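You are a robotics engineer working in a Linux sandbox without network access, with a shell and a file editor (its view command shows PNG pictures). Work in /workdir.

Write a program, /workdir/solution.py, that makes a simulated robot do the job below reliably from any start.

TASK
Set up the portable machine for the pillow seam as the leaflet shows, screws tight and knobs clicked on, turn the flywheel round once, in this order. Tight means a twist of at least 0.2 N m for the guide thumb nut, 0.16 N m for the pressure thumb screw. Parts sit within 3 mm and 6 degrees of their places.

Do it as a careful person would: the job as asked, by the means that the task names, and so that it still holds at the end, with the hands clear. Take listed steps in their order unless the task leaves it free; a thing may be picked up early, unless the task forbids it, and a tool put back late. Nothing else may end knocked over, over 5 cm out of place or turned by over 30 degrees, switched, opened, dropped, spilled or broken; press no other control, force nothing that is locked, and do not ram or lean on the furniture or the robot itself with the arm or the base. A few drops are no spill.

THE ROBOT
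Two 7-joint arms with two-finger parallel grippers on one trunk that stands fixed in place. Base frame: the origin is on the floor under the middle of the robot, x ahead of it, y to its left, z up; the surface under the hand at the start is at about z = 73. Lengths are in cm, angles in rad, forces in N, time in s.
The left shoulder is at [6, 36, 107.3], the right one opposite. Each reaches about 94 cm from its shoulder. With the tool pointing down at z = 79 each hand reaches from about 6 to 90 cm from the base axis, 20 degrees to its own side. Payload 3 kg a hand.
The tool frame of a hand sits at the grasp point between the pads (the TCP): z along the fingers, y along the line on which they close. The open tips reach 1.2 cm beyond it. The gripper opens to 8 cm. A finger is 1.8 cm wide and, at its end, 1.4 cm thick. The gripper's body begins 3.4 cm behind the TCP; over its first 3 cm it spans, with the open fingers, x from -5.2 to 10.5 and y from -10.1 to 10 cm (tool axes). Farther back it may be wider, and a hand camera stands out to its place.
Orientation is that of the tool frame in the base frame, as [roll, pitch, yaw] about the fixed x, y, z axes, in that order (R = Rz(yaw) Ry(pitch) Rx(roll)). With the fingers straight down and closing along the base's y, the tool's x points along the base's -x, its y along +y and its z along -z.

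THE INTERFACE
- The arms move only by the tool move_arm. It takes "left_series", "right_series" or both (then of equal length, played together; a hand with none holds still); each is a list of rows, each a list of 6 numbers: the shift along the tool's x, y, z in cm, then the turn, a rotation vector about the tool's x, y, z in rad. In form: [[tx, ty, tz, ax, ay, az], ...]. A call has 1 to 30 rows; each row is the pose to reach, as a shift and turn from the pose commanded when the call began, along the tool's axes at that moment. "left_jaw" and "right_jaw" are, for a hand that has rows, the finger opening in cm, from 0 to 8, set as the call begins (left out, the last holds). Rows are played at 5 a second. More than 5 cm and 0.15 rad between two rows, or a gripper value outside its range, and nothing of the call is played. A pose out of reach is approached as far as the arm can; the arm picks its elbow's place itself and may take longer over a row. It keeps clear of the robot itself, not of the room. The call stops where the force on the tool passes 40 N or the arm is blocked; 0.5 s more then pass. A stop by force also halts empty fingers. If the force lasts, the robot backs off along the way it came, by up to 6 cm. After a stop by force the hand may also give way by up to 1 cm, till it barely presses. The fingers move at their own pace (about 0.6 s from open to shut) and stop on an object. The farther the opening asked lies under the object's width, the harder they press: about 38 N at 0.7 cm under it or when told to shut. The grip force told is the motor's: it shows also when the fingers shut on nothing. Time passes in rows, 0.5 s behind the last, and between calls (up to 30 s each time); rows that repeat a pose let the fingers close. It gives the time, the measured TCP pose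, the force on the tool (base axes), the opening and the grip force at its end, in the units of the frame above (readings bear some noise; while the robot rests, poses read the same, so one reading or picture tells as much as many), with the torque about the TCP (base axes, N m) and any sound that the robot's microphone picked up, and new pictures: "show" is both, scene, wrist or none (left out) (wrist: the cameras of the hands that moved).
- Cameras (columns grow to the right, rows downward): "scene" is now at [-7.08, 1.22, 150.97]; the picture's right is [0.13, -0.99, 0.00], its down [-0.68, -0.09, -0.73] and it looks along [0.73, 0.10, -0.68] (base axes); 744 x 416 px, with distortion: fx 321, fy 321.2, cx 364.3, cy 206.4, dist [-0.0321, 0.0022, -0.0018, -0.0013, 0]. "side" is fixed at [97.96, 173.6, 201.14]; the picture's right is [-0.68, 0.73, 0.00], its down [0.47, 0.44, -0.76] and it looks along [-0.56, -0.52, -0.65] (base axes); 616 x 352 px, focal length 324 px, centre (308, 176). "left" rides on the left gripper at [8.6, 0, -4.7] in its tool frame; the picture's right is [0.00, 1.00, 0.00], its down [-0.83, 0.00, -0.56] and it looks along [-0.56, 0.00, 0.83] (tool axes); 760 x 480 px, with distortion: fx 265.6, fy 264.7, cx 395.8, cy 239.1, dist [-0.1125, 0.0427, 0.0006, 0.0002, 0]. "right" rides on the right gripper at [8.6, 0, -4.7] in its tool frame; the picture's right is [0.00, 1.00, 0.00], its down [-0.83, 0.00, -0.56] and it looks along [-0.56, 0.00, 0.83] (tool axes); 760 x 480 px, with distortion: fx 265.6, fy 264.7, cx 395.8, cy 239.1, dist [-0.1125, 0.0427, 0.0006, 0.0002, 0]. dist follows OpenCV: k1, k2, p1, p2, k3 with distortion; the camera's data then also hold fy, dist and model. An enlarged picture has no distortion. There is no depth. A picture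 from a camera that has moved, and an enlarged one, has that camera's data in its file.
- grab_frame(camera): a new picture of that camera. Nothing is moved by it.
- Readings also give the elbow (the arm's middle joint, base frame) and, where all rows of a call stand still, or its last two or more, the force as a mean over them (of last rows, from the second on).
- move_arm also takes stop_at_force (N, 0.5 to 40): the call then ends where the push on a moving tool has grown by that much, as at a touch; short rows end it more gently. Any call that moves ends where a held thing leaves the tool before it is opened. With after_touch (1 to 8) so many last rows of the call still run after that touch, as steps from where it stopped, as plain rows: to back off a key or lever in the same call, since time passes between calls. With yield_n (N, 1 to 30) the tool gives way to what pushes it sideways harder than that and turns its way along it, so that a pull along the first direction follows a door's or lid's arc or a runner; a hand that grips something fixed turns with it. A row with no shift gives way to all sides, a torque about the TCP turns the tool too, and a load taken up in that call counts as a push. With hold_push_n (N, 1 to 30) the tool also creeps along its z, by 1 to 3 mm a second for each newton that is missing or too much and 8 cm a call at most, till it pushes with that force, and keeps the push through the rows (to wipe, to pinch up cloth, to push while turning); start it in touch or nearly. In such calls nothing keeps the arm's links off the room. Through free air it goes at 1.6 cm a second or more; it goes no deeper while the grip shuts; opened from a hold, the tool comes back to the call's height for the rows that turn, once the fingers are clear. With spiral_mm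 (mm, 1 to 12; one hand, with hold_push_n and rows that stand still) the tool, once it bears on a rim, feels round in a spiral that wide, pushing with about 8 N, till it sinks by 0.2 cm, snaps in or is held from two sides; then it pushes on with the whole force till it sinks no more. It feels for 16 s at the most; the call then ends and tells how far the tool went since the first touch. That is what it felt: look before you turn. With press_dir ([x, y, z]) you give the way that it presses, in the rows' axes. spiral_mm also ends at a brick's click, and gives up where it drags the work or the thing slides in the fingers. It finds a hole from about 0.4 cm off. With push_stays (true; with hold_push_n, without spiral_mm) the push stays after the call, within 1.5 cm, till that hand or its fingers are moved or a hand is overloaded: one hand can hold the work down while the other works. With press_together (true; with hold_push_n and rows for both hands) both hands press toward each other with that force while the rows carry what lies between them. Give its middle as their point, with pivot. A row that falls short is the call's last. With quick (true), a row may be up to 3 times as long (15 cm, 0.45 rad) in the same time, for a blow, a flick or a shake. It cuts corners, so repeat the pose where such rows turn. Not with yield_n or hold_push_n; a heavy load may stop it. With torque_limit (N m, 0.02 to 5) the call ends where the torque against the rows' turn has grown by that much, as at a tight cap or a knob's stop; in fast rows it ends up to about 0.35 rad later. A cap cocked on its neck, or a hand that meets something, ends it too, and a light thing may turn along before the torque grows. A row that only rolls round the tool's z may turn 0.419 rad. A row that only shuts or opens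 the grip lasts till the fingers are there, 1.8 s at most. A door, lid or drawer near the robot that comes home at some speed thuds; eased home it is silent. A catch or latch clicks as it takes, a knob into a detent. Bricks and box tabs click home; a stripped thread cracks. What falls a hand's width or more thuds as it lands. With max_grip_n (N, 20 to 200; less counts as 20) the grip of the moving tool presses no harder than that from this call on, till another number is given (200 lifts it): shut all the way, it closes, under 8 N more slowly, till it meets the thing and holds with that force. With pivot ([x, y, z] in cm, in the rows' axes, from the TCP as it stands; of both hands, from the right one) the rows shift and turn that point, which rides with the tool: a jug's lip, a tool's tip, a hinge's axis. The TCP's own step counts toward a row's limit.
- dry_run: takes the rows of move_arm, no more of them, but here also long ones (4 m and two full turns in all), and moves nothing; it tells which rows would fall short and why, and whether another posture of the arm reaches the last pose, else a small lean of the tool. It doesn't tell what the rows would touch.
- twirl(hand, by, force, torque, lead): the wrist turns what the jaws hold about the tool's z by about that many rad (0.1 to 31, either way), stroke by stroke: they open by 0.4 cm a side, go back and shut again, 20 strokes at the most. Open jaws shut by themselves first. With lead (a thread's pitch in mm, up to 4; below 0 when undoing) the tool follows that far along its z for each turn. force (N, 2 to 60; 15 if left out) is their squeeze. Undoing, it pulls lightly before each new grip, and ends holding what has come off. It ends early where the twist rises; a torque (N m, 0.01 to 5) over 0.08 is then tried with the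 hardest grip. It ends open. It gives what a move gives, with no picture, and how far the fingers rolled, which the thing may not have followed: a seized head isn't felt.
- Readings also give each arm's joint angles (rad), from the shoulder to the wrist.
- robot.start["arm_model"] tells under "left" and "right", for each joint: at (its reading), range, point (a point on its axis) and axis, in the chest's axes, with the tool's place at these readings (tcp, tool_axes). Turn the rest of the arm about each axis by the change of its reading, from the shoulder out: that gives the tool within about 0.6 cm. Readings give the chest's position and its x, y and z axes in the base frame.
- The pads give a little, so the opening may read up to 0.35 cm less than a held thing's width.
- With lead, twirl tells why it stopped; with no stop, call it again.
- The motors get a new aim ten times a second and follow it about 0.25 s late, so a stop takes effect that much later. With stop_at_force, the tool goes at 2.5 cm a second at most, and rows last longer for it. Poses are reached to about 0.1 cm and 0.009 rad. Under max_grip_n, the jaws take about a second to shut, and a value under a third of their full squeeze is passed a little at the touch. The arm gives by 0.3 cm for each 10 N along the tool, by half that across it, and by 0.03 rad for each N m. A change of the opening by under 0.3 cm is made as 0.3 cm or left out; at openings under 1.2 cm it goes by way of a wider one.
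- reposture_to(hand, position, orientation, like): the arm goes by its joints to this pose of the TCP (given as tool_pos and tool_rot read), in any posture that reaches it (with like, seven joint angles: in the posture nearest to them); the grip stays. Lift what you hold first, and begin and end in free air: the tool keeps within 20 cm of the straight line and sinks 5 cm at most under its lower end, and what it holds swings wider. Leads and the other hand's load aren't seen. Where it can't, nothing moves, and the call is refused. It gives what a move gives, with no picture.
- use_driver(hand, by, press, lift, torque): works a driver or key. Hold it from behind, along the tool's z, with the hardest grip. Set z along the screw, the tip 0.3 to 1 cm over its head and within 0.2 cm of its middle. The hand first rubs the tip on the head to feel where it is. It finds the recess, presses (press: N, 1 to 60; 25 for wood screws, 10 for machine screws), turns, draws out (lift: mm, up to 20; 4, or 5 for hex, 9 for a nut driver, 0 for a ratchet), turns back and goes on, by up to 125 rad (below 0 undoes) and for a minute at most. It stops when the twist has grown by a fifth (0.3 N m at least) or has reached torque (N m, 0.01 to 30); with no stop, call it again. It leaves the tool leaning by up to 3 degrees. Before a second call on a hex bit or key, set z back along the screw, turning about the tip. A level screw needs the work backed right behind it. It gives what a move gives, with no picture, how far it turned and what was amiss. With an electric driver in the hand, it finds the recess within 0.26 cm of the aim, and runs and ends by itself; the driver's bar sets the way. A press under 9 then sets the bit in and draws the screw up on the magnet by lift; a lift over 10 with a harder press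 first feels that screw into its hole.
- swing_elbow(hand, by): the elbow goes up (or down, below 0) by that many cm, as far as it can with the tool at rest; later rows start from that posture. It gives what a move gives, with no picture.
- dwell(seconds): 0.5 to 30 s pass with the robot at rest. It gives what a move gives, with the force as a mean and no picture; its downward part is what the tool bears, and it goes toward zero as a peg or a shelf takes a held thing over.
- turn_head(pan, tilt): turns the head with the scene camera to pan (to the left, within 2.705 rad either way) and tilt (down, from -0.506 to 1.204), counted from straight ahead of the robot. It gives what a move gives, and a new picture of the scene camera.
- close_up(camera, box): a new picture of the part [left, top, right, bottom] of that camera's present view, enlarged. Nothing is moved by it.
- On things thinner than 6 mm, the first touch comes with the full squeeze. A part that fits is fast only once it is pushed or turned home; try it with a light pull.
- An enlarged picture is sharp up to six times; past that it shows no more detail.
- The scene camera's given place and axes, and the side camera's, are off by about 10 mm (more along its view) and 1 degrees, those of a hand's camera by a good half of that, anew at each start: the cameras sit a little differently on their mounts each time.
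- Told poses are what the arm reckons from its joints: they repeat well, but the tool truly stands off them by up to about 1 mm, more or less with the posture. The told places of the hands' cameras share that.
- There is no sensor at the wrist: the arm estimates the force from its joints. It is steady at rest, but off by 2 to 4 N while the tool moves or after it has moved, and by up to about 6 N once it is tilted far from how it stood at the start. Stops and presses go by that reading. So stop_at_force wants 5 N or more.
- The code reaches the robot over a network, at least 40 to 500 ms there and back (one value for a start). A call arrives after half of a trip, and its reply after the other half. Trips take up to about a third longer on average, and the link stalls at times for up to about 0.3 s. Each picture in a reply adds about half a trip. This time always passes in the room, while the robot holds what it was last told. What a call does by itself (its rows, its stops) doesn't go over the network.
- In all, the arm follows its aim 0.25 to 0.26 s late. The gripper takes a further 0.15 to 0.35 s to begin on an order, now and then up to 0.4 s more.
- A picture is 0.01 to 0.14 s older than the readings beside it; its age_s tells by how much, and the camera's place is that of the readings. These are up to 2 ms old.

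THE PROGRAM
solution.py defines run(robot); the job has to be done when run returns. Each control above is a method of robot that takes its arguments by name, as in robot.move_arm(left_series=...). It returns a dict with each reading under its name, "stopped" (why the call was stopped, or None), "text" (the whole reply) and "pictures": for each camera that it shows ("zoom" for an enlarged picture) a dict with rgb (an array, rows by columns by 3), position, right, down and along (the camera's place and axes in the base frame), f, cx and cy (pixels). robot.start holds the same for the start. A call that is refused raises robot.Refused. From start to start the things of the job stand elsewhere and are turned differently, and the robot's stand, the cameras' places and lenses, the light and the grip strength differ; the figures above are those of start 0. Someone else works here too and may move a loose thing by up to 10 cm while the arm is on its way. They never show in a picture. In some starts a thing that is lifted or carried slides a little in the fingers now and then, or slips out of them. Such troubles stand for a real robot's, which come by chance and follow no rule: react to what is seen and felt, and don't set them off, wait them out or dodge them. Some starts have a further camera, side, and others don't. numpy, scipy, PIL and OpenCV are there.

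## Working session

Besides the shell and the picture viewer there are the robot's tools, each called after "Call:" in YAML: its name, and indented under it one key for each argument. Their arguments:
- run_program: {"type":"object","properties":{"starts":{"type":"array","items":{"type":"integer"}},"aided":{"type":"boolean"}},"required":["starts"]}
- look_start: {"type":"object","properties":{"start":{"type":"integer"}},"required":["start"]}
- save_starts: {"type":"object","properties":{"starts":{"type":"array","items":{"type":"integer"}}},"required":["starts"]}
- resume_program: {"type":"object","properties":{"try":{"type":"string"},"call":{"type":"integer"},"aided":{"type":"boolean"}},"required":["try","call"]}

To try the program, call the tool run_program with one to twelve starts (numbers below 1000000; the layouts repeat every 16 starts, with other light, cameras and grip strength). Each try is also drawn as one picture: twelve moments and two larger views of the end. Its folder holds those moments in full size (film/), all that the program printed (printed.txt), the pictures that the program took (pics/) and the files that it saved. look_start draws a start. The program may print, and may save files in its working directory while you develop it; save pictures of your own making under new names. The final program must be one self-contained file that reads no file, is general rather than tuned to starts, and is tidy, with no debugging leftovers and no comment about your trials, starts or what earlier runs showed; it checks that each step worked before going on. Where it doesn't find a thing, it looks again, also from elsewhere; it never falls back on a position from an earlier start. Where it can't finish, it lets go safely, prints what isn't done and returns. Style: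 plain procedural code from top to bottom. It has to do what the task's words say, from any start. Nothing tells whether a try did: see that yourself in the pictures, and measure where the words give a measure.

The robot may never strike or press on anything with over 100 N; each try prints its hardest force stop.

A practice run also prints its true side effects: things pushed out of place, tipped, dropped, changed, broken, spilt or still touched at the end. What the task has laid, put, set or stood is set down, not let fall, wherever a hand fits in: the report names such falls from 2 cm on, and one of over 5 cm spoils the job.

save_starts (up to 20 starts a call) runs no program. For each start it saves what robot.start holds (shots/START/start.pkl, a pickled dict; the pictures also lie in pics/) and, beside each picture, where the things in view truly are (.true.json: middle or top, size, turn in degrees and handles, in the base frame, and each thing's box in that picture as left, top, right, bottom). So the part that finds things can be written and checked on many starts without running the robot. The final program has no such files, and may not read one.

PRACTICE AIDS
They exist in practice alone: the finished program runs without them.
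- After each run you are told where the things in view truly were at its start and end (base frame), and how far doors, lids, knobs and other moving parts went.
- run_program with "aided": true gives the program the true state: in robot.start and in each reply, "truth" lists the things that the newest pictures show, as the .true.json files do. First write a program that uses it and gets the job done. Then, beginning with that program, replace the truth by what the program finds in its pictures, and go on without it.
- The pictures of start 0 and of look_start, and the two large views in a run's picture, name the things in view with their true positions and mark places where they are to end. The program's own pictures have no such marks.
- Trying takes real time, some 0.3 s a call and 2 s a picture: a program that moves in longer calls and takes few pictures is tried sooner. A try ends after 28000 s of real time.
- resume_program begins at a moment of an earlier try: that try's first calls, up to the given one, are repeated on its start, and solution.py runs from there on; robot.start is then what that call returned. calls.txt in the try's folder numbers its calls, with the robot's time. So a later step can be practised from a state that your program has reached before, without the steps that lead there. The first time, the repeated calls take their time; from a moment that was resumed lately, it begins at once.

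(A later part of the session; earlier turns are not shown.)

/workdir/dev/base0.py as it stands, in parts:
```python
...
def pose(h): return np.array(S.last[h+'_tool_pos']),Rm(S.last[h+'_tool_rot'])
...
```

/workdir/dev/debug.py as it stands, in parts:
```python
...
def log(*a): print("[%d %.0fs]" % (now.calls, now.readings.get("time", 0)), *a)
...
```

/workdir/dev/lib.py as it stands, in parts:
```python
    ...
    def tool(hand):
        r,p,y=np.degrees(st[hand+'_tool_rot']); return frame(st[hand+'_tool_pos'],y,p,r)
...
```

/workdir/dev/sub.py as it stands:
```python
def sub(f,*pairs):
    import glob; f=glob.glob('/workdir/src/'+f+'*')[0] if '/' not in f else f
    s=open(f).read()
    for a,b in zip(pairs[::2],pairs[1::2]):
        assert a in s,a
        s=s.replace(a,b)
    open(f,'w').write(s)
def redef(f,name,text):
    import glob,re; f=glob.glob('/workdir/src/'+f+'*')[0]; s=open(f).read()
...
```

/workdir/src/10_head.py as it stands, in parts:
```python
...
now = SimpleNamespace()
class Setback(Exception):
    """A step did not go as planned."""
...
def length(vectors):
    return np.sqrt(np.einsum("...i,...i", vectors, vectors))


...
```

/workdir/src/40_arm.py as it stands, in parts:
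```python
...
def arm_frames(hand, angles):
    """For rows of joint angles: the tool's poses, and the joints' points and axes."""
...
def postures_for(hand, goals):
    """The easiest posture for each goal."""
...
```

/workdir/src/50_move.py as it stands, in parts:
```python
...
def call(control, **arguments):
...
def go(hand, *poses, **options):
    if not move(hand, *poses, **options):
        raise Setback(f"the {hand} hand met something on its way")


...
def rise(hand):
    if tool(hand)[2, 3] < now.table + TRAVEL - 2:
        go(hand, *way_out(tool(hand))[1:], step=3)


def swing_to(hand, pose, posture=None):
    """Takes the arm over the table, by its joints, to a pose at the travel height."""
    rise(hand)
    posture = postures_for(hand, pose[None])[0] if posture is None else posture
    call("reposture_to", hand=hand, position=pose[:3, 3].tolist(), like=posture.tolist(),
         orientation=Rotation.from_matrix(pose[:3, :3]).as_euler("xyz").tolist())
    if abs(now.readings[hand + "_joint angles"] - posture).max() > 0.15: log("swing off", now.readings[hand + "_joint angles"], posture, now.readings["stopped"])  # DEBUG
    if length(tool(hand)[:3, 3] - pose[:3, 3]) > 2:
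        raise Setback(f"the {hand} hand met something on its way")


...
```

```bash
cd /workdir && cat src/40_arm.py src/42_plan.py dev/debug.py dev/build.py dev/sub.py
```

```text
# ---------------------------------------------------------------- what the arms can reach

def read_arm(start, hand):
    model, chest = start["arm_model"][hand], frame(start["chest position"])
    chest[:3, :3] = np.transpose(start["chest axes"])
    low, high = np.transpose(model["range"])
    low[3] = 0.5    # the elbow is straight there
    return SimpleNamespace(at=np.array(model["at"]), low=low, high=high, tool=tool(hand),
                           points=carry(chest, model["point"]), axes=unit(model["axis"] @ chest[:3, :3].T))


def arm_frames(hand, angles):
    """For rows of joint angles: the tool's poses, and the joints' points and axes."""
    arm, chain, points, axes = now.arms[hand], np.tile(np.eye(4), (len(angles), 1, 1)), [], []
    for point, axis, angle in zip(arm.points, arm.axes, (angles - arm.at).T):
        points.append(chain[:, :3, :3] @ point + chain[:, :3, 3])
        axes.append(chain[:, :3, :3] @ axis)
        chain[:, :3, :3] = chain[:, :3, :3] @ Rotation.from_rotvec(angle[:, None] * axis).as_matrix()
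        chain[:, :3, 3] = points[-1] - chain[:, :3, :3] @ point
    return chain @ arm.tool, np.stack(points, 1), np.stack(axes, 1)


def solve_arm(hand, goals, angles, rounds, ease=0.0):
    """Joint angles for the goals, and how far they stay from the limits (below zero if a goal is missed).

    With ease, the elbow also moves up and away from the limits.
    """
    arm = now.arms[hand]
    for count in range(rounds):
        tools, points, axes = arm_frames(hand, angles)
        miss = np.c_[(goals[:, :3, 3] - tools[:, :3, 3]) / 50,
                     Rotation.from_matrix(goals[:, :3, :3] @ tools[:, :3, :3].swapaxes(1, 2)).as_rotvec()]
        effect = np.concatenate([np.cross(axes, tools[:, None, :3, 3] - points) / 50, axes], 2).swapaxes(1, 2)
        wish = np.clip(angles, arm.low + 0.4, arm.high - 0.4) - angles - angles * (0, 0, 0.15, 0, 0.15, 0, 0)
        wish = wish[..., None] * ease * (count < rounds - 4)
        change = wish + effect.swapaxes(1, 2) @ np.linalg.solve(effect @ effect.swapaxes(1, 2) + 1e-4 * np.eye(6),
                                                                miss[..., None] - effect @ wish)
        change = change[..., 0] / np.maximum(1, abs(change).max(1) / 0.4)
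        angles = np.clip(angles + change, arm.low, arm.high)
    return angles, np.where(length(miss) < 0.005, np.minimum(angles - arm.low, arm.high - angles).min(1), -1)


def postures_for(hand, goals):
    """The easiest posture for each goal."""
    arm, found = now.arms[hand], []
    for wrist in np.linspace(arm.low[6], arm.high[6], 7)[1::2]:
        found.append(solve_arm(hand, goals, np.tile([0.3, 0.4, 0, 1.8, 0, 1.0, wrist], (len(goals), 1)), 30, 0.8))
    angles, margins = map(np.array, zip(*found))
    best = np.argmax(np.minimum(margins, 0.3) - 0.1 * abs(angles[..., 4]), 0)
    return angles[best, np.arange(len(goals))]


def follow(hand, path, posture):
    """The postures along a path, and how far they stay from the limits."""
    postures, margin = [posture], 1.0
    for pose in path:
        angles, margins = solve_arm(hand, pose[None], postures[-1][None], 5)
        postures.append(angles[0])
        margin = min(margin, margins[0])
    return np.array(postures[1:]), margin


def obstacles(*but):
    return [shape for shape in known_shapes(*but) if shape.colour]


def standing(shapes):
    """Those that stand out over the trays' floors."""
    return [shape for shape in shapes if shape.pose[2, 3] + shape.half[2] > now.table + 0.9 or shape.half[0] < 9]


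def clearance(points, shapes, enough=3.0):
    """For each set of points, how near it comes to the shapes."""
    gaps, centres = np.full(len(points), enough), points.mean(1)
    radii = length(points - centres[:, None]).max(1)
    for shape in shapes:
        near = distance_to(shape, centres) - radii < np.where(gaps > 0, gaps, -np.inf)
        if near.any():
            gaps[near] = np.minimum(gaps[near], distance_to(shape, points[near]).min(1))
    return gaps


def carry_all(poses, points):
    return points @ poses[:, :3, :3].swapaxes(1, 2) + poses[:, None, :3, 3]


def hand_room(poses, opening, shapes):
    """How much room the fingers and the rest of the hand have at each pose."""
    fingers = carry_all(poses, np.vstack([skin_of(shape, 0.45) for shape in hand_shapes(opening)[:6]]))
    body = carry_all(poses, np.vstack([skin_of(shape, 1.1) for shape in hand_shapes(opening)[6:]]))
    grounded = np.minimum(clearance(fingers, shapes), fingers[..., 2].min(1) - now.table) < -0.2
    return (np.where(grounded, -1, clearance(fingers + 0.25 * UP, standing(shapes))),
            np.minimum(clearance(body, shapes), body[..., 2].min(1) - now.table))


def forearm_room(hand, angles, shapes):
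    _, points, axes = arm_frames(hand, angles)
    elbow, wrist, flange, inward = points[:, 3], points[:, 5], points[:, 6], (7 if hand == "right" else -7) * axes[:, 5]
    balls = np.stack([flange, *(wrist + part * (elbow - wrist) + side * inward * (1 - part)
                                for part in (0, 0.15, 0.3, 0.5, 0.75) for side in (0, 1))], 1)
    return np.minimum(clearance(balls, shapes, 10.0), balls[..., 2].min(1) - now.table) - 5.5


def rate_paths(paths, opening, shapes, hands=HANDS):
    """Rates ways out from a place. paths[i] lists tool poses from that place to the travel height.

    For those that can be followed, yields the hand, the number, the merit, the last posture and the fingers' room.
    """
    fingers, body = np.full((2, len(paths)), 3.0)
    for poses in paths.swapaxes(0, 1):
        free = (fingers > 0) & (body > 0.1)
        if free.any():
            fingers[free], body[free] = np.minimum((fingers[free], body[free]), hand_room(poses[free], opening, shapes))
    numbers = np.flatnonzero((fingers > 0) & (body > 0.1))
    for hand in hands if len(numbers) else ():
        angles, margin, room = postures_for(hand, paths[numbers, 0]), 0.4, 3.0
        for poses in paths[numbers].swapaxes(0, 1):
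            angles, margins = solve_arm(hand, poses, angles, 5)
            margin, room = np.minimum(margin, margins), np.minimum(room, forearm_room(hand, angles, shapes))
        for i in np.flatnonzero((margin > 0.1) & (room > 0.3)):
            merit = 3 * min(fingers[numbers[i]], 0.8) + 1.5 * np.sqrt(body[numbers[i]]) + 0.3 * room[i] + 6 * margin[i]
            yield hand, numbers[i], merit - 0.2 * abs(angles[i, [2, 4, 6]]).sum(), angles[i], fingers[numbers[i]]


# ---------------------------------------------------------------- planning

def seat_of(name):
    return now.poses["machine"] @ frame(STEPS[name].seat)


def equal_turns(name):
    """The turns about its upright after which a part can be held in the same way."""
    return range(0, 360, 15) if is_round(name) else (0, 180) if name in ("cover", "extension") else (0,)


def make_grip(width, at, facing, tilt, tip):
    """The tool's pose in the part's frame, and the part's width there."""
    lean = np.radians(tilt)
    pose = pointing_down((*at, tip + 1.2 * np.cos(lean) + 0.65 * abs(np.sin(lean))), facing, tilt)
    return shifted(pose, (0, -0.45 * np.sign(tilt) * (abs(tilt) > 40), 0)), width


def seating_grips(name):
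    way = STEPS[name]
    return [make_grip(way.width, way.at, way.facing, tilt, tip) for tip in way.tips for tilt in way.tilts]


def carrying_grips(name):
    way = STEPS[name]
    tilts = (0, 15, 30, -20) + (50, -50, 75, -75, 99, -99) * bool(now.poses[name][2, 2] < 0.7 or name == "pin")
    flips = (0, 180) if len(equal_turns(name)) == 1 else (0,)
    return [make_grip(width, at, facing + flip, tilt, tip)
            for width, at, facing, tip in filter(None, [(way.width, way.at, way.facing, way.tips[-1]), way.other])
            for tilt in tilts for flip in flips]


def way_out(pose, *offsets):
    """Tool poses from a place by way of the offsets and then up to the travel height; from far out, also inward."""
    path = [pose] + [shifted(pose, offset) for offset in offsets]
    x, _, z = path[-1][:3, 3]
    climb = np.array([min(0.4 * (76 - x), 0), 0, max(now.table + TRAVEL - z, 3)])
    return path + [shifted(path[-1], climb * (part ** 2, 0, part)) for part in (0.15, 0.35, 0.65, 1)]


def approaches(name, pose, grips, offsets=(), hands=HANDS):
    """The best way for each hand and grip to a part at this pose: {(hand, number of the grip): approach}."""
    best = {}
    for width in {width for _, width in grips}:
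        tools = [(number, pose @ frame(yaw=turn) @ grip[0]) for number, grip in enumerate(grips) if grip[1] == width
                 for turn in equal_turns(name)]
        tools = [(number, at) for number, at in tools if at[2, 2] < 0 and abs(at[2, 1]) < 0.2]
        paths = np.reshape([way_out(at, *offsets) for _, at in tools], (-1, len(offsets) + 5, 4, 4))
        for hand, i, merit, posture, room in rate_paths(paths, width + SLACK, obstacles(name), hands):
            key, merit = (hand, tools[i][0]), merit - 1.5 * tools[i][0] / len(grips) - 4 * abs(paths[i, 0, 2, 1])
            if key not in best or merit > best[key].merit:
                best[key] = SimpleNamespace(hand=hand, part=paths[i, 0] @ inverse(grips[key[1]][0]), tool=paths[i, 0], top=paths[i, -1], width=width,
                                            opening=round(width + SLACK + min(room, 1.0), 1), posture=posture, merit=merit)
    return best


def seat_approaches(name, grips, hands=HANDS):
    way = STEPS[name]
    lifted = (way.rise - way.sinks) * UP
    return approaches(name, shifted(seat_of(name), way.sinks * UP), grips,
                      (lifted, lifted + now.poses["machine"][:3, :3] @ way.away), hands)


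def best_pair(takes, puts):
    """The merit, take and put of the best transfer that keeps to one hand and one grip."""
    pairs = [(takes[key].merit + puts[key].merit, takes[key], puts[key]) for key in takes if key in puts]
    return max(pairs, key=lambda pair: pair[0], default=None)


def free_spots(name):
    """Places on the table or the trays where there is room for a part, the handiest first."""
    places = grid((40, 85), (-45, 70), 3.0).reshape(-1, 2)
    radius = length(skin(name) - middle(name)).max()
    places = places[on_bench(places - (radius + 3, 0)) & on_bench(places + (0, radius + 3))]
    spots = np.array([(*place, floor_under(place)) for place in places])
    room = clearance(spots[:, None] + 0.3 * UP, standing(obstacles(name)), 12.0) - radius
    here = (now.poses[name][:2, 3] + now.poses["machine"][:2, 3] + (50, 0)) / 3
    chosen = []
    for i in np.argsort(length(places - here) - 3 * np.minimum(room, 6)):
        if room[i] > 1.5 and all(length(spots[i] - spot) > 7 for spot in chosen):
            chosen.append(spots[i])
    return chosen


def resting_poses(name, spot):
    """Ways to lay a part down at a spot."""
    leans = (0, PIN_LEAN) if name == "pin" else (0,)
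    for lean in leans:
        lying = frame(pitch=lean) @ frame(-middle(name))
        lift = -carry(lying, skin(name))[:, 2].min()
        for turn in (0,) if is_round(name) and not lean else (0, 45, -45, 90, -90, 135, -135, 180):
            yield frame(spot + lift * UP, yaw_of(now.poses["machine"]) + turn) @ lying


def plan_transfer(name):
    """How to take a part, and where to lay it down for a new grip if no hand can bring it to its seat at once."""
    grips, other_grips = seating_grips(name), carrying_grips(name)
    seats = seat_approaches(name, grips)
    direct = best_pair(approaches(name, now.poses[name], grips), seats)
    if direct:
        return *direct[1:], True
    takes, found = approaches(name, now.poses[name], other_grips), []
    for spot in free_spots(name)[:16] if takes and seats else ():
        for pose in resting_poses(name, spot):
            second = best_pair(approaches(name, pose, grips, hands={hand for hand, _ in seats}), seats)
            first = second and best_pair(takes, approaches(name, pose, other_grips, hands={hand for hand, _ in takes}))
            if first:
                found.append((first[0] + second[0], *first[1:]))
        if len(found) >= 4:
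            break
    if not found:
        raise Setback(f"no hand can bring the {name} to its place")
    return *max(found, key=lambda entry: entry[0])[1:], False


def out_of_reach(machine):
    """The parts that could not be taken up or not be seated with the machine at this pose (None: without it)."""
    real, names = now.poses, set()
    now.poses = {name: pose for name, pose in {**real, "machine": machine}.items() if pose is not None}
    for name in filter(real.__contains__, STEPS):
        if not (approaches(name, real[name], carrying_grips(name))
                and (machine is None or seat_approaches(name, seating_grips(name)))):
            names.add(name)
        del now.poses[name]
    now.poses = real
    return names


def machine_places():
    """Places for the machine, its front toward the robot, at which the parts can be fitted; the handiest first."""
    poses = np.array([frame((x, y, now.table), yaw) for x in range(56, 77, 2) for y in range(-16, 30)
                      for yaw in (-90, -80, -70, -60, -100)])
    foot = carry_all(poses, skin_of(SHAPES["machine"][2], 1.5))
    free = (clearance(foot, obstacles("machine")) > 1.2) & on_bench(foot[..., :2] - (3, 0)).all(1)
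    poses = np.array([now.poses["machine"], *poses[free]])
    over = carry_all(inverse(poses), np.array([pose[:3, 3] + 12 * UP for name, pose in now.poses.items() if name in STEPS]))
    gaps = np.min([distance_to(shape, over) for shape in solids("machine")], 0)
    stretch = length(carry_all(poses, np.array([(*WELL, 0)]))[:, 0, :2] - now.arms["left"].points[0, :2])
    cost = (0.4 * abs(stretch - 62) + 0.1 * abs(poses[:, 1, 3]) + 0.1 * abs(np.array([*map(yaw_of, poses)]) + 90)
            + 0.05 * np.sum(np.maximum(14 - gaps, 0) ** 2, 1))
    cost[0] -= 3
    tried, hopeless = [], out_of_reach(None)
    for pose in poses[np.argsort(cost)]:
        if all(length(to_twist(inverse(pose) @ other) * (1, 1, 1, 15, 15, 15)) > 3 for other in tried):
            tried.append(pose)
            if out_of_reach(pose) <= hopeless:
                yield pose


def plan_machine_move(last, highest):
    """How to take the machine by its arm, and its poses on the way to last, lifted as little as may be."""
    first, shapes = now.poses["machine"], obstacles("machine")
    hull = np.vstack([skin_of(shape, 1.2) for shape in solids("machine")[:6]])
    grips = [make_grip(HANDLE.width, HANDLE.at, flip, tilt, HANDLE.tips[0]) for tilt in HANDLE.tilts for flip in (0, 180)]
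    takes = sorted(approaches("machine", first, grips).values(), key=lambda take: -take.merit)
    least, shift = yaw_of(inverse(first) @ last), last[:3, 3] - first[:3, 3]
    turns = (least, least - np.copysign(360, least))[:1 + int(abs(least) > 120)]
    for lift, turn, bend in product(np.arange(2, highest, 1.2), turns, [(0, 0, 0), (-4, 0, 0), (0, -4, 0), (0, 4, 0)]):
        path = np.array([frame(first[:3, 3] + part * shift + np.sin(np.pi * part) * np.array(bend) + lift * UP,
                               yaw_of(first) + part * turn) for part in np.linspace(0, 1, 25)])
        for take in takes if clearance(carry_all(path, hull), shapes).min() > 1.5 else ():
            tools = np.array([first, *path, last, shifted(last, 12 * UP)]) @ inverse(first) @ take.tool
            if follow(take.hand, tools, take.posture)[1] > 0.2:
                return take, path
    return None



# ---- debugging aids
import pickle, base64, zlib, time as _time
np.set_printoptions(precision=2, suppress=True, linewidth=200)
DEG = np.array([1, 1, 1, 57.3, 57.3, 57.3])
AB={'portable machine':'machine','bobbin case':'case','wound bobbin':'bobbin','throat plate':'plate','bobbin cover':'cover','half-inch edge guide':'guide','guide thumb nut':'nut','bed extension':'extension','width knob':'width knob','tension knob':'tension knob','pressure thumb screw':'screw','spare bobbin':'spare bobbin','spool holder pin':'pin','spool felt':'felt','top spool':'spool','spool cap':'cap'}
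now.calls = 0; now.done_stages = []; TRUTH = {}; KEPT = [0]
def log(*a): print("[%d %.0fs]" % (now.calls, now.readings.get("time", 0)), *a)
_call = call
def call(control, **arguments):
    reply = _call(control, **arguments)
    t = reply.get("truth")
    if t:
        for th in (t["things"] if isinstance(t, dict) and "things" in t else t):
            if th["name"] in AB: TRUTH[AB[th["name"]]] = th
    return reply
def err(name, pose=None, spot=None):
    pose = now.poses.get(name) if pose is None else pose
    if name not in TRUTH or pose is None: return ""
    t = TRUTH[name]
    if name == "machine":
        s = (0, 0, 0) if spot is None else spot
        return "ERR %s yaw %.1f" % (carry(pose, s) - carry(frame((*t["centre"][:2], t["centre"][2] - 11.2), t["yaw"]), s), (yaw_of(pose) - t["yaw"] + 180) % 360 - 180)
    return "ERR %s tilt %.0f/%d" % (carry(pose, middle(name)) - t["centre"], np.degrees(np.arccos(min(1, pose[2, 2]))), t["tilt"])
def on_machine(name):
    if name not in TRUTH or "machine" not in TRUTH: return ""
    m, t = TRUTH["machine"], TRUTH[name]
    return "%s yaw %.0f tilt %d" % (carry(inverse(frame((*m["centre"][:2], m["centre"][2] - 11.2), m["yaw"])), t["centre"]) - middle(name) - STEPS[name].seat, t["yaw"] - m["yaw"], t["tilt"])
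def descr(a):
    T=a.tool; y=np.degrees(np.arctan2(-T[0,1],T[1,1])); t=np.degrees(np.arctan2(-T[2,0],-T[2,2]))
    return '%s(%.0f,%.0f) y%.0f t%.0f m%.1f'%(a.hand[0],T[0,3],T[1,3],y,t,a.merit)
def keep(views, name, pose):
    for v in views:
        p,a=outline(v,edges_of(SHAPES[name]),pose); k=in_sight(v,p,placed(SHAPES[name],pose)+known_shapes(name)); im=v.image.copy()
        for q in np.round(project(v,p[k])).astype(int): im[q[1],q[0]]=(255,0,255); im[q[1],q[0]+1]=(255,255,0)
        KEPT[0]+=1; cv2.imwrite("k%03d_%03d_%s.jpg"%(now.calls,KEPT[0],name.replace(" ","")),im[::-1,::-1,::-1])
def checkpoint(name):
    if name in now.done_stages or name in SKIP: return True
    pickle.dump({k: v for k, v in vars(now).items() if k not in ("robot", "readings")}, open("state_%s.pkl" % name.replace(" ", ""), "wb"))
    now.done_stages.append(name); log("=====", name)
    if name == STOP: raise SystemExit
    return False
def restore(robot):
    if "arm_model" in robot.start and robot.start.get("time", 0) == 0: return False
    vars(now).update(pickle.loads(zlib.decompress(base64.b64decode(STATE))), robot=robot, tools={}); note_readings(robot.start)
    return True
import glob,sys,base64,zlib,pickle,argparse
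p=argparse.ArgumentParser(); p.add_argument('--state'); p.add_argument('--stop'); p.add_argument('--skip',default=''); p.add_argument('--extra'); p.add_argument('--final',action='store_true'); a=p.parse_args()
s=''.join(open(f).read().rstrip('\n')+'\n\n\n' for f in sorted(glob.glob('/workdir/src/*.py'))).rstrip('\n')+'\n'
if a.final: s=''.join(l.replace('# FINAL ','') for l in s.splitlines(True) if '# DEBUG' not in l)
else:
    s+=open('/workdir/dev/debug.py').read()+'STOP=%r; SKIP=%r\n'%(a.stop,a.skip.split(','))
    if a.state:
        b=open(a.state,'rb').read(); s+='STATE=%r\n'%base64.b64encode(zlib.compress(b)); print('resume at call',pickle.loads(b)['calls'])
    if a.extra: s+=open(a.extra).read()
compile(s,'solution.py','exec'); open('/workdir/solution.py','w').write(s)
def sub(f,*pairs):
    import glob; f=glob.glob('/workdir/src/'+f+'*')[0] if '/' not in f else f
    s=open(f).read()
    for a,b in zip(pairs[::2],pairs[1::2]):
        assert a in s,a
        s=s.replace(a,b)
    open(f,'w').write(s)
def redef(f,name,text):
    import glob,re; f=glob.glob('/workdir/src/'+f+'*')[0]; s=open(f).read()
    i=s.index('def '+name+'('); m=re.search(r'\n\n\n',s[i:]+'\n\n\n'); j=i+m.end()
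    open(f,'w').write(s[:i]+(text.strip('\n')+'\n\n\n' if text else '')+s[j:])
```

```bash
cd /workdir && cat src/30_camera.py src/32_fit.py src/34_find.py
```

```text
# ---------------------------------------------------------------- cameras

def make_view(picture, hand, opening):
    """A picture without distortion, with the told pose of its camera."""
    lens = np.array([[picture["f"], 0, picture["cx"]],
                     [0, picture.get("fy", picture["f"]), picture["cy"]], [0, 0, 1]])
    image = picture["rgb"]
    if "dist" in picture:
        image = cv2.undistort(image, lens, np.array(picture["dist"]))
    told = frame(picture["position"])
    told[:3, :3] = Rotation.from_matrix(np.c_[picture["right"], picture["down"], picture["along"]]).as_matrix()
    return SimpleNamespace(image=image, lens=lens, told=told, hand=hand, opening=opening)


def camera_of(view):
    return view.told @ now.mount_error[view.hand]


def project(view, points):
    seen = carry(view.lens @ inverse(camera_of(view))[:3], points)
    return seen[..., :2] / np.maximum(seen[..., 2:], 1e-3)


def sample(image, pixels):
    """Image values at an array of pixel places; zero outside the image."""
    flat = np.clip(pixels, -9, 9999).reshape(-1, 2).astype(np.float32)
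    table = np.resize(flat, (len(flat) // 1000 + 1, 1000, 2))
    values = cv2.remap(image, table, None, cv2.INTER_LINEAR).reshape((-1,) + image.shape[2:])
    return values[:len(flat)].reshape(pixels.shape[:-1] + image.shape[2:])


def matched_rays(stations):
    """Pairs of rays to the same spot. A station is a list of views from one place."""
    sift, features, pairs = cv2.SIFT_create(1200, contrastThreshold=0.02), [], []
    for views in stations:
        rays, looks = [], []
        for view in views:
            spots, look = sift.detectAndCompute(cv2.cvtColor(view.image, cv2.COLOR_RGB2GRAY), None)
            if spots:
                pixels = np.array([(spot.pt[0] - 0.25, spot.pt[1] - 0.25, 1) for spot in spots])
                rays.append(unit(pixels @ np.linalg.inv(view.lens).T))
                looks.append(look)
        features.append((views[0].told, np.vstack(rays), np.vstack(looks)))
    for (told_a, rays_a, looks_a), (told_b, rays_b, looks_b) in combinations(features, 2):
        found = [best for best, second in cv2.BFMatcher().knnMatch(looks_a, looks_b, k=2)
                 if best.distance < 0.75 * second.distance]
        a, b = rays_a[[m.queryIdx for m in found]], rays_b[[m.trainIdx for m in found]]
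        moving = length(a - b) > 0.01
        pairs.append((told_a, told_b, a[moving], b[moving]))
    return pairs


def meet_rays(pairs, mount_error):
    """By what angle each pair of rays misses each other, and where they come closest."""
    misses, spots = [], []
    for told_a, told_b, a, b in pairs:
        first, second = told_a @ mount_error, told_b @ mount_error
        a, b, base = a @ first[:3, :3].T, b @ second[:3, :3].T, second[:3, 3] - first[:3, 3]
        across = np.cross(a, b)
        far_a, far_b = (np.sum(np.cross(base, ray) * across, 1) / length(across) ** 2 for ray in (b, a))
        sound = (np.minimum(far_a, far_b) > 8) & (np.maximum(far_a, far_b) < 90) & (length(across) > 0.15)
        misses.append(np.where(sound, unit(across) @ base / np.hypot(far_a, far_b), 1))
        spots.append(first[:3, 3] + a * far_a[:, None])
    return np.concatenate(misses), np.vstack(spots)


def calibrate(hand, stations):
    """Finds how the camera sits on its mount, and returns the spots that it saw in the room."""
    pairs, twist = matched_rays(stations), np.zeros(6)
    for tolerance in (0.01, 0.003, 0.001, 0.0005):
        twist = least_squares(lambda t: meet_rays(pairs, from_twist(t))[0], twist, loss="arctan",
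                              f_scale=2 * tolerance, x_scale=[1, 1, 1, 0.03, 0.03, 0.03], max_nfev=40).x
    misses, spots = meet_rays(pairs, from_twist(twist))
    now.mount_error[hand] = from_twist(twist)
    return spots[abs(misses) < 0.0015]


# ---------------------------------------------------------------- fitting shapes to pictures

def outline(view, edges, pose):
    """Points of the edges as this view sees them, with their directions."""
    points, along, radius = carry(pose, edges[:, :3]), edges[:, 3:6] @ pose[:3, :3].T, edges[:, 6:]
    aside = np.cross(along, camera_of(view)[:3, 3] - points)
    near = np.minimum(abs(radius) / (length(aside)[:, None] + 1e-9), 1)
    aside = unit(aside)
    return points + radius * np.sqrt(1 - near ** 2) * aside + abs(radius) * near * np.cross(aside, along), along


def normals_in(view, points, along):
    return unit(project(view, points + 0.01 * along) - project(view, points))[:, ::-1] * (1, -1)


def edge_offsets(view, points, along, reach):
    """For each point: the way across its edge, how far that way the picture's edge lies, and how clear it is."""
    across = unit(np.cross(along, points - camera_of(view)[:3, 3]))
    pixel = np.median(length(points - camera_of(view)[:3, 3])) / view.lens[0, 0]
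    reach = max(reach, 2.5 * pixel)
    steps = np.arange(-np.ceil(reach / pixel) - 3, np.ceil(reach / pixel) + 3.1, 0.5) * pixel
    strip = (points[:, None, None] + across[:, None, None] * steps[:, None, None]
             + along[:, None, None] * pixel * np.arange(-3, 3.1, 1.5)[:, None])
    profile = sample(view.image, project(view, strip)).astype(np.float32).mean(2)
    slope = length(cv2.GaussianBlur(profile[:, 4:] - profile[:, :-4], (7, 1), 1.3))
    before, peak, after, steps = slope[:, :-2], slope[:, 1:-1], slope[:, 2:], steps[3:-3]
    clearness = peak ** 2 / (peak ** 2 + 9 ** 2) * ((peak >= before) & (peak > after))
    best = np.arange(len(points)), np.argmax(clearness * peak ** 0.25 * np.exp(-(steps / reach) ** 2), 1)
    finer = (before[best] - after[best]) / np.minimum(before[best] - 2 * peak[best] + after[best], -1e-6)
    return across, steps[best[1]] + np.clip(finer, -1, 1) * pixel / 4, clearness[best], pixel


def fit(shapes, pose, views, doubt, axes=None, reaches=(0.4, 0.2, 0.1, 0.06), others=(), within=None):
    """Moves the shapes till their edges lie on those in the views.

    doubt says how far pose may be off (three shifts, three turns) in the frame axes. within keeps to the edges
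    that near to its origin. Returns the pose and the share of the edges in sight that were found.
    """
    edges, axes = edges_of(shapes), pose if axes is None else axes
    if within:
        edges = edges[length(carry(pose, edges[:, :3]) - axes[:3, 3]) < within]
    stiffness, twist, share = 1 / np.r_[doubt[:3], np.radians(doubt[3:])] ** 2, np.zeros(6), 0
    for reach in reaches:
        seen = None
        for _ in range(3):
            trial = axes @ from_twist(twist) @ inverse(axes) @ pose
            outlines = [outline(view, edges, trial) for view in views]
            seen = seen or [in_sight(view, points, placed(shapes, trial) + list(others))
                            for view, (points, _) in zip(views, outlines)]
            rows = []
            for view, (points, along), keep in zip(views, outlines, seen):
                if keep.any():
                    across, offset, clearness, pixel = edge_offsets(view, points[keep], along[keep], reach)
                    across, lever = across @ axes[:3, :3], carry(inverse(axes), points[keep]) - twist[:3]
                    rows.append(np.c_[across, np.cross(lever, across), offset, clearness, np.full(keep.sum(), pixel)])
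            if not rows:
                return pose, 0
            rows = np.vstack(rows)
            effect, (offset, clearness, pixel), change = rows[:, :6], rows[:, 6:].T, np.zeros(6)
            for slack in reach * np.array([1, 0.5, 0.3, 0.25]):
                weight = clearness / (slack ** 2 + (offset - effect @ change) ** 2) / 8
                change = np.linalg.solve(effect.T @ (effect * weight[:, None]) + np.diag(stiffness),
                                         effect.T @ (weight * offset) - stiffness * twist)
            twist += change
            share = np.sum(clearness * (abs(offset) < np.maximum(reach / 2, 1.5 * pixel))) / max(len(rows), 30)
    return axes @ from_twist(twist) @ inverse(axes) @ pose, share


# ---------------------------------------------------------------- finding things

def solids(name):
    return [shape for shape in SHAPES[name] if shape.colour]


def is_round(name):
    return all(shape.round for shape in SHAPES[name])


@cache
def skin(name, spacing=0.4):
    return np.vstack([skin_of(shape, spacing) for shape in solids(name)])


def middle(name):
    return (skin(name).min(0) + skin(name).max(0)) / 2


def known_shapes(*but):
    return [shape for name, pose in now.poses.items() if name not in but + ("mat",)
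            for shape in placed(SHAPES[name], pose)]


def tones(view, points):
    red, green, blue = np.log(sample(view.image, project(view, points)).T.astype(np.float32) + 12)
    tone = np.stack([red - green, blue - green, (red + green + blue) / 3], -1) - now.wood[view.hand]
    glare = np.minimum(green, blue + 0.1) > np.log(255)
    return np.where(glare[:, None], COLOURS["white"][:3], tone)


def likeness(tone, colours):
    return np.max([np.exp(-length((tone - COLOURS[c][:3]) / COLOURS[c][3:]) ** 3 / 2) for c in colours], 0)


def balance_colours(hand, views):
    """Takes the warmest of the common colours on the table for its wood."""
    table = np.array(list(product(range(45, 100), range(-50, 65), [now.table])))
    tone = np.vstack([tones(view, table[in_sight(view, table, [])]) for view in views])
    warmth = tone[:, 0] - tone[:, 1]
    now.wood[hand] = now.wood[hand] + np.median(tone[warmth > np.percentile(warmth, 90) - 0.15], 0)


def colour_map(colours, height, views, places, hiders):
    """How well the views agree that each place, at this height, has one of the colours."""
    points = np.c_[places.reshape(-1, 2), np.full(places.size // 2, now.table + height)]
    votes, voters = np.zeros(len(points)), np.full(len(points), 0.2)
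    for view in views:
        seen = in_sight(view, points, hiders)
        weight = unit(camera_of(view)[:3, 3] - points[seen])[:, 2] ** 2
        votes[seen] += weight * likeness(tones(view, points[seen]), colours)
        voters[seen] += weight
    return (votes / voters).reshape(places.shape[:2]).astype(np.float32)


def likely_poses(footprint, turns, votes, places, count):
    """The best places and turns for a footprint (points in the plane) on a colour map, each with its score."""
    pitch = places[1, 0, 0] - places[0, 0, 0]
    size = int((length(footprint).max() + 1.5) / pitch)
    found = []
    for yaw in turns:
        cells = np.round(carry(frame(yaw=yaw), np.pad(footprint, ((0, 0), (0, 1)))) / pitch).astype(int) + size
        inner = np.zeros((2 * size + 1, 2 * size + 1), np.float32)
        inner[cells[:, 0], cells[:, 1]] = 1
        inner = cv2.morphologyEx(inner, cv2.MORPH_CLOSE, np.ones((3, 3)))
        border = cv2.dilate(inner, np.ones((7, 7))) - inner
        score = cv2.filter2D(votes, -1, inner / inner.sum() - 0.8 * border / border.sum(), borderType=cv2.BORDER_CONSTANT)
        peaks = np.argwhere((score == cv2.dilate(score, np.ones((7, 7)))) & (score > 0.1))
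        found += [(score[i, j], yaw, places[i, j]) for i, j in peaks]
    best = []
    for score, yaw, place in sorted(found, key=lambda entry: -entry[0]):
        if len(best) < count and all(length(place - p) > 1.5 or 25 < abs(yaw - y) < 335 for _, y, p in best):
            best.append((score, yaw, place))
    return [(score, frame((*place, now.table), yaw)) for score, yaw, place in best]


def grid(x, y, pitch):
    return np.stack(np.meshgrid(np.arange(*x, pitch), np.arange(*y, pitch), indexing="ij"), -1)


def find_large(name, views):
    """Finds the mat, a tray, the basket or the machine by the colour of its top, then by its edges."""
    colours, top, height, turns = {
        "mat": (["mat"], 0, 0, range(-20, 21, 2)),
        "machine": (["slate"], 3, 4, range(0, 360, 3)),
        "wide tray": (["beige", "slate", "steel", "olive", "sky", "black"], 0, 1, range(-30, 31, 2)),
        "narrow tray": (["beige"], 0, 1, range(-30, 31, 2)),
        "basket": (["brown", "fabric"], 0, 5.5, range(-45, 45, 3))}[name]
    places, others = grid((25, 115), (-70, 95), 0.5), known_shapes(name)
    votes = colour_map(colours, height, views, places, others)
    fits = [fit(SHAPES[name], pose, views, (2, 2, 0.05, 0.01, 0.01, 4), None, (1.5, 0.8, 0.4), others)
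            for _, pose in likely_poses(skin_of(SHAPES[name][top], 0.3)[:, :2], turns, votes, places, 4)]
    return max(fits, key=lambda entry: entry[1], default=(None, 0))


def find_leaflet(spots):
    """The leaning plane that holds the most spots which belong to nothing known."""
    spots = spots[(spots[:, 2] > now.table + 3) & (np.min([distance_to(s, spots) for s in known_shapes()], 0) > 2)]
    planes = []
    for yaw in range(-60, 61):
        stand = frame(now.table * UP, yaw)
        local = carry(inverse(stand), spots)
        foot = local[:, 0] - local[:, 2] * np.tan(np.radians(LEAFLET_LEAN))
        counts, borders = np.histogram(foot, np.arange(0, 150, 0.7))
        on = abs(foot - borders[counts.argmax()] - 0.35) < 0.7
        planes.append((on.sum(), stand @ frame((foot[on].mean(), np.percentile(local[on, 1], [7, 93]).mean(), 0))))
    return max(planes, key=lambda entry: entry[0])[1]


def floor_under(point):
    """The height of the table or tray floor at a point."""
    on_tray = any(distance_to(placed(SHAPES[tray], now.poses[tray])[0], np.r_[point[:2], now.table + 0.5]) < 0
                  for tray in TRAYS if tray in now.poses)
    return now.table + TRAY_FLOOR * on_tray


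def fit_part(name, pose, views, doubt=(0.6, 0.6, 0.3, 8, 8, 10), reaches=(0.5, 0.3, 0.15, 0.08), axes=None):
    """Fits a part to the views. Returns its pose and how well edges and colours agree, from 0 to 1."""
    others = known_shapes(name)
    axes = frame(carry(pose, middle(name))) if axes is None else axes
    pose, share = fit(SHAPES[name], pose, views, doubt, axes, reaches, others)
    points, colours = carry(pose, skin(name)), {shape.colour for shape in solids(name)}
    inward = 0.9 * points + 0.1 * points.mean(0)
    seen = [(view, in_sight(view, points, others + placed(SHAPES[name], pose))) for view in views]
    likes = [likeness(tones(view, inward[keep]), colours) for view, keep in seen if keep.any()]
    return pose, share * min(1, 0.2 + 2 * np.concatenate(likes + [[0]]).mean())


def fit_resting(name, pose, views):
    """Fits a part that lies about. It is taken to stand upright unless it clearly leans."""
    free = fit_part(name, pose, views)
    if free[0][2, 2] < 0.94:
        return free
    centre = carry(free[0], middle(name))
    upright = fit_part(name, frame(centre, yaw_of(free[0])) @ frame(-middle(name)), views, (0.6, 0.6, 0.2, 0.01, 0.01, 10))
    return upright if upright[1] > free[1] - 0.08 or free[0][2, 2] > 0.997 else free


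def guesses(name, views, places, leans):
    """Poses in which the part may lie, the likeliest first, going by colour."""
    found, maps = [], {}
    for lean in leans:
        lying = frame(pitch=lean) @ frame(-middle(name))
        body = carry(lying, skin(name, 0.2))
        height = 4.2 if np.ptp(body[:, 2]) > 3.5 and name != "pin" else 1.6
        if height not in maps:
            hiders = [shape for shape in known_shapes(name) if np.median(shape.half) > 2 and shape.half[2] > 1]
            maps[height] = colour_map({s.colour for s in solids(name)}, height, views, places, hiders) * on_bench(places)
        turns = [0] if is_round(name) and lean % 180 == 0 else range(0, 360, 8)
        for score, pose in likely_poses(body[:, :2], turns, maps[height], places, 6 if len(turns) == 1 else 12):
            rise = floor_under(pose[:3, 3]) - now.table - body[:, 2].min()
            for prop in (0.8, 0) if name in ("plate", "felt") else (0,):
                found.append((score, shifted(pose @ lying, (rise + prop) * UP)))
    return [pose for _, pose in sorted(found, key=lambda entry: -entry[0]) if not is_taken(name, pose)]


def on_bench(places):
    """Which places lie on the table top round the mat."""
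    local = (places - now.poses["mat"][:2, 3]) @ now.poses["mat"][:2, :2]
    return np.all((local > (-24.3, -78)) & (local < (35, 55)), -1)


def is_taken(name, pose):
    """Whether another thing is known to be at this place."""
    points = carry(pose, 0.8 * skin(name) + 0.2 * middle(name))
    return any(np.mean(distance_to(shape, points) < 0) > 0.3 for shape in known_shapes(name, *TRAYS) if shape.colour)


def is_pierced(name, pose, views):
    """Whether the middle of a round part's top differs from the ring round it. That tells the nut from the screw."""
    ring = np.array([(np.cos(a), np.sin(a), 0) for a in np.arange(0, 6.2, 0.5)])
    inner, outer = (carry(pose, radius * ring + 2 * middle(name)) for radius in (0.12, 0.65))
    contrasts = [length(np.median(tones(view, inner), 0) - np.median(tones(view, outer), 0))
                 for view in views if in_sight(view, outer, known_shapes(name)).all()]
    return np.mean(contrasts or [0]) > 0.15


def find_part(name, rough_views, views, places, leans):
    """Searches the places for a part. Returns its pose and how sure that is."""
    best = None, 0
    for guess in guesses(name, rough_views, places, leans):
        near = [view for view in views if in_sight(view, carry(guess, [middle(name)]), [])[0]]
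        fits = [fit_resting(name, guess, near)]
        if max(0.3, best[1] - 0.2) < fits[0][1] < 0.7:
            top = frame(carry(fits[0][0], 2 * middle(name)))
            fits += [fit_resting(name, top @ frame(pitch=pitch, roll=roll) @ inverse(top) @ fits[0][0], near)
                     for pitch, roll in ((0, 0), (22, 0), (-22, 0), (0, 22), (0, -22))]
        pose, sure = max(fits, key=lambda entry: entry[1])
        if name in ("nut", "screw") and pose[2, 2] > 0.5 and is_pierced(name, pose, near) != (name == "nut"):
            sure /= 3
        if sure > best[1] and not is_taken(name, pose):
            best = pose, sure
        if best[1] > 0.8:
            break
    return best
```

```bash
cd /workdir && python3 - <<'E'
exec(open('dev/sub.py').read())
redef('50','swing_to','''
def reposture(hand, pose, posture):
    try:
        return call("reposture_to", hand=hand, position=pose[:3, 3].tolist(), like=posture.tolist(),
                    orientation=Rotation.from_matrix(pose[:3, :3]).as_euler("xyz").tolist())
    except now.robot.Refused:
        now.calls += 1; log("reposture refused", np.array(now.readings[hand + "_joint angles"]), posture)  # DEBUG
        return None


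def swing_to(hand, pose, posture=None):
    """Takes the arm over the table, by its joints, to a pose at the travel height."""
    rise(hand)
    posture = postures_for(hand, pose[None])[0] if posture is None else posture
    if not reposture(hand, pose, posture):
        path = arm_frames(hand, np.linspace(now.readings[hand + "_joint angles"], posture, 10)[1:-1])[0]
        path[:, 2, 3] = np.maximum(path[:, 2, 3], pose[2, 3])
        go(hand, *path, pose)
        reposture(hand, pose, posture)
    if abs(now.readings[hand + "_joint angles"] - posture).max() > 0.15: log("swing off", now.readings[hand + "_joint angles"], posture, now.readings["stopped"])  # DEBUG
    if length(tool(hand)[:3, 3] - pose[:3, 3]) > 2:
        raise Setback(f"the {hand} hand met something on its way")
''')
E
tail -5 runs/020*/calls.txt | cut -c1-300; tail -12 runs/020*/printed.txt | cut -c1-250; python3 dev/build.py --state runs/017_start8/state_plate.pkl --stop extension
```

```text
160 221.5 s close_up
161 224.4 s move_arm
162 226.1 s move_arm
163 226.2 s close_up
164 229.6 s move_arm
         orientation=Rotation.from_matrix(pose[:3, :3]).as_euler("xyz").tolist())
         ^^^^^^^^^^^^^^^^^^^^^^^^^^^^^^^^^^^^^^^^^^^^^^^^^^^^^^^^^^^^^^^^^^^^^^^^
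  File "solution.py", line 1362, in call
    reply = _call(control, **arguments)
  File "solution.py", line 955, in call
    reply = getattr(now.robot, control)(**arguments)
    return self._answer()
           ~~~~~~~~~~~~^^
Refused: it found no way there; nothing moved
resume at call 151
```

```bash
cd /workdir && python3 - <<'E'
exec(open('dev/sub.py').read())
sub('50','now.calls += 1; log("reposture','log("reposture')
E
python3 dev/build.py --state runs/017_start8/state_plate.pkl --stop extension
```

```text
resume at call 151
```

Call:
resume_program:
  try: "017_start8"
  call: 151
  aided: true

```text
start 8: the program ran to its end; ended at 745 s after 344 calls; force stops 0; side effects: none; picture: runs/021_start8/film.png
truly, at the start (base frame, cm): portable machine middle [69.7, 0.1, 84.2], turned -126.0 degrees; bobbin case middle [56.8, 28.0, 74.4], turned -90.0 degrees; wound bobbin middle [56.8, 34.0, 74.3], turned -90.0 degrees; throat plate middle [66.3, 28.5, 74.7], turned -90.0 degrees; bobbin cover middle [56.8, 39.7, 74.5], turned -90.0 degrees; half-inch edge guide middle [77.6, 29.0, 74.3], turned -90.0 degrees; bed extension middle [74.2, 39.0, 75.6], turned -90.0 degrees; spool felt middle [71.8, -28.5, 74.7], turned -90.0 degrees; top spool middle [58.9, -34.8, 75.9], turned 42.0 degrees; spare bobbin middle [58.7, -42.7, 73.6], turned -107.0 degrees; guide thumb nut middle [62.5, 38.5, 74.4], turned -90.0 degrees; pressure thumb screw middle [79.2, -36.5, 74.5], turned -90.0 degrees; tension knob middle [70.1, -22.3, 73.8], turned 99.0 degrees; width knob middle [86.0, -29.1, 73.8], turned 111.0 degrees; spool holder pin middle [75.3, -33.8, 74.5], turned 49.0 degrees; spool cap middle [63.8, -29.7, 74.3], turned -160.0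 degrees
truly, at the end (base frame, cm): portable machine middle [66.3, 4.0, 84.2], turned -90.0 degrees; bobbin case middle [62.9, 13.3, 77.5], turned -179.0 degrees; wound bobbin middle [62.9, 13.4, 77.6], turned 179.0 degrees; throat plate middle [64.6, 13.8, 78.8], turned -90.0 degrees; bobbin cover middle [56.1, 34.6, 74.5], turned -90.0 degrees; half-inch edge guide middle [63.9, 53.9, 73.6], turned -90.0 degrees; bed extension middle [74.2, 39.0, 75.6], turned -90.0 degrees; spool felt middle [71.8, -28.5, 74.7], turned -90.0 degrees; top spool middle [58.9, -34.8, 75.9], turned 42.0 degrees; spare bobbin middle [58.7, -42.7, 73.6], turned -107.0 degrees; guide thumb nut middle [61.4, 7.3, 80.4], turned -125.0 degrees; pressure thumb screw middle [79.2, -36.5, 74.5], turned -90.0 degrees; tension knob middle [70.1, -22.3, 73.8], turned 99.0 degrees; width knob middle [86.0, -29.1, 73.8], turned 111.0 degrees; spool holder pin middle [75.3, -33.8, 74.5], turned 49.0 degrees; spool cap middle [63.8, -29.7, 74.3], turned -160.0 degrees
truly, parts that move: flywheel turns from 0 (shut) to 360 (open) degrees: 0 at the start, 0 to 0 on the way, 0 at the end; portable needle bar slides from -30 (shut) to 2 (open) mm: -0.1 at the start, -0.1 to -0.1 on the way, -0.1 at the end
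0/0
[427 608s] seen 0.73 [-0.  0.  0.] ERR [0.04 0.03 0.  ] tilt 0/0
[431 614s] gripped 2.43 2.56
[433 616s] in hand 0.69 [-0.02  0.06 -0.    0.    1.39 -0.  ] ERR [ 0.    0.04 -0.01] tilt 1/0
[437 629s] in hand 0.70 [-0.02  0.05  0.04  0.    0.45 -0.  ] ERR [-0.04  0.07 -0.08] tilt 2/1
[437 629s] machine 0.69 [ 0.03 -0.03  0.04  0.01  0.   -0.09] ERR [-0.12  0.01 -0.08] yaw 0.1
[439 631s] in hand 0.70 [-0.01 -0.01 -0.03  0.    1.61 -0.  ] ERR [-0.06  0.   -0.07] tilt 4/0
[439 631s] machine 0.65 [ 0.01  0.03 -0.02  0.01  0.01 -0.1 ] ERR [-0.09  0.   -0.1 ] yaw -0.0
[441 636s] in hand 0.72 [ 0.   -0.    0.01  0.    0.87 -0.  ] ERR [-0.03  0.06 -0.03] tilt 4/1
[441 636s] machine 0.62 [-0.01  0.02 -0.   -0.01  0.   -0.06] ERR [-0.07  0.01 -0.1 ] yaw -0.1
[445 643s] stopped stopped in row 10 (left hand): the force on the tool changed by as much as was asked; the commanded pose now lies on the row's line, as far along as the tool got [-0.3, -2.9, -0.5] short by [ 0.06  0.02 -0.22]
[445 643s] lowered [-0.11  0.04  0.07] [-0.3, -2.9, -0.5] ERR [-0.07  0.02 -0.03] tilt 4/0
[446 645s] stroke 0 [-0.8, -1.7, -1.3] [0.08, 0.06, 0.22] 2.43 [-0.03 -0.06  0.  ] yaw 25 tilt 0 [66.3, 4.0, 84.2]
[448 648s] machine 0.52 [ 0.01 -0.02 -0.01  0.   -0.01  0.23] ERR [-0.09  0.   -0.11] yaw 0.2
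[453 658s] stroke 1 [-4.8, -4.7, 1.4] [0.1, 0.02, 0.08] 2.49 [-0.03 -0.06  0.  ] yaw -35 tilt 0 [66.3, 4.0, 84.2]
[459 671s] stroke 2 [-5.5, -3.7, -1.0] [0.06, 0.15, 0.16] 2.49 [-0.03 -0.06  0.  ] yaw 265 tilt 0 [66.3, 4.0, 84.2]
[465 685s] stroke 3 [-4.3, -7.0, 2.1] [0.16, 0.21, 0.08] 2.49 [-0.03 -0.06 -0.1 ] yaw 205 tilt 0 [66.3, 4.0, 84.2]
[471 698s] stroke 4 [-4.2, 1.0, 0.2] [0.15, -0.03, 0.0] 2.49 [-0.03 -0.06 -0.1 ] yaw 147 tilt 0 [66.3, 4.0, 84.2]
[477 712s] stroke 5 [-1.2, -5.8, -1.4] [-0.01, 0.24, -0.03] 2.49 [-0.03 -0.06 -0.1 ] yaw 84 tilt 0 [66.3, 4.0, 84.2]
[483 725s] stroke 6 [-5.4, -0.6, 0.1] [0.01, 0.22, 0.19] 2.49 [-0.03 -0.06 -0.1 ] yaw 25 tilt 0 [66.3, 4.0, 84.2]
[485 729s] machine 0.56 [ 0.24 -0.36  0.1   0.01 -0.01  1.62] ERR [-0.55 -0.24 -0.02] yaw 1.8
[490 739s] stopped stopped in row 13 (left hand): the torque grew by the amount asked; the commanded pose is now the measured one [-1.9, -0.8, -0.7] short by [ 0.05 -0.4   0.  ]
[490 739s] stroke 7 [-1.9, -0.8, -0.7] [0.24, 0.21, 0.3] 2.49 [-0.03 -0.06 -0.1 ] yaw -36 tilt 0 [66.3, 4.0, 84.2]
[495 744s] SEATED nut 0.65 [-0.31  0.43 -0.12  0.44  0.12 -0.  ] true [-0.03 -0.06 -0.1 ] yaw -35 tilt 0
[495 744s] ===== extension
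```

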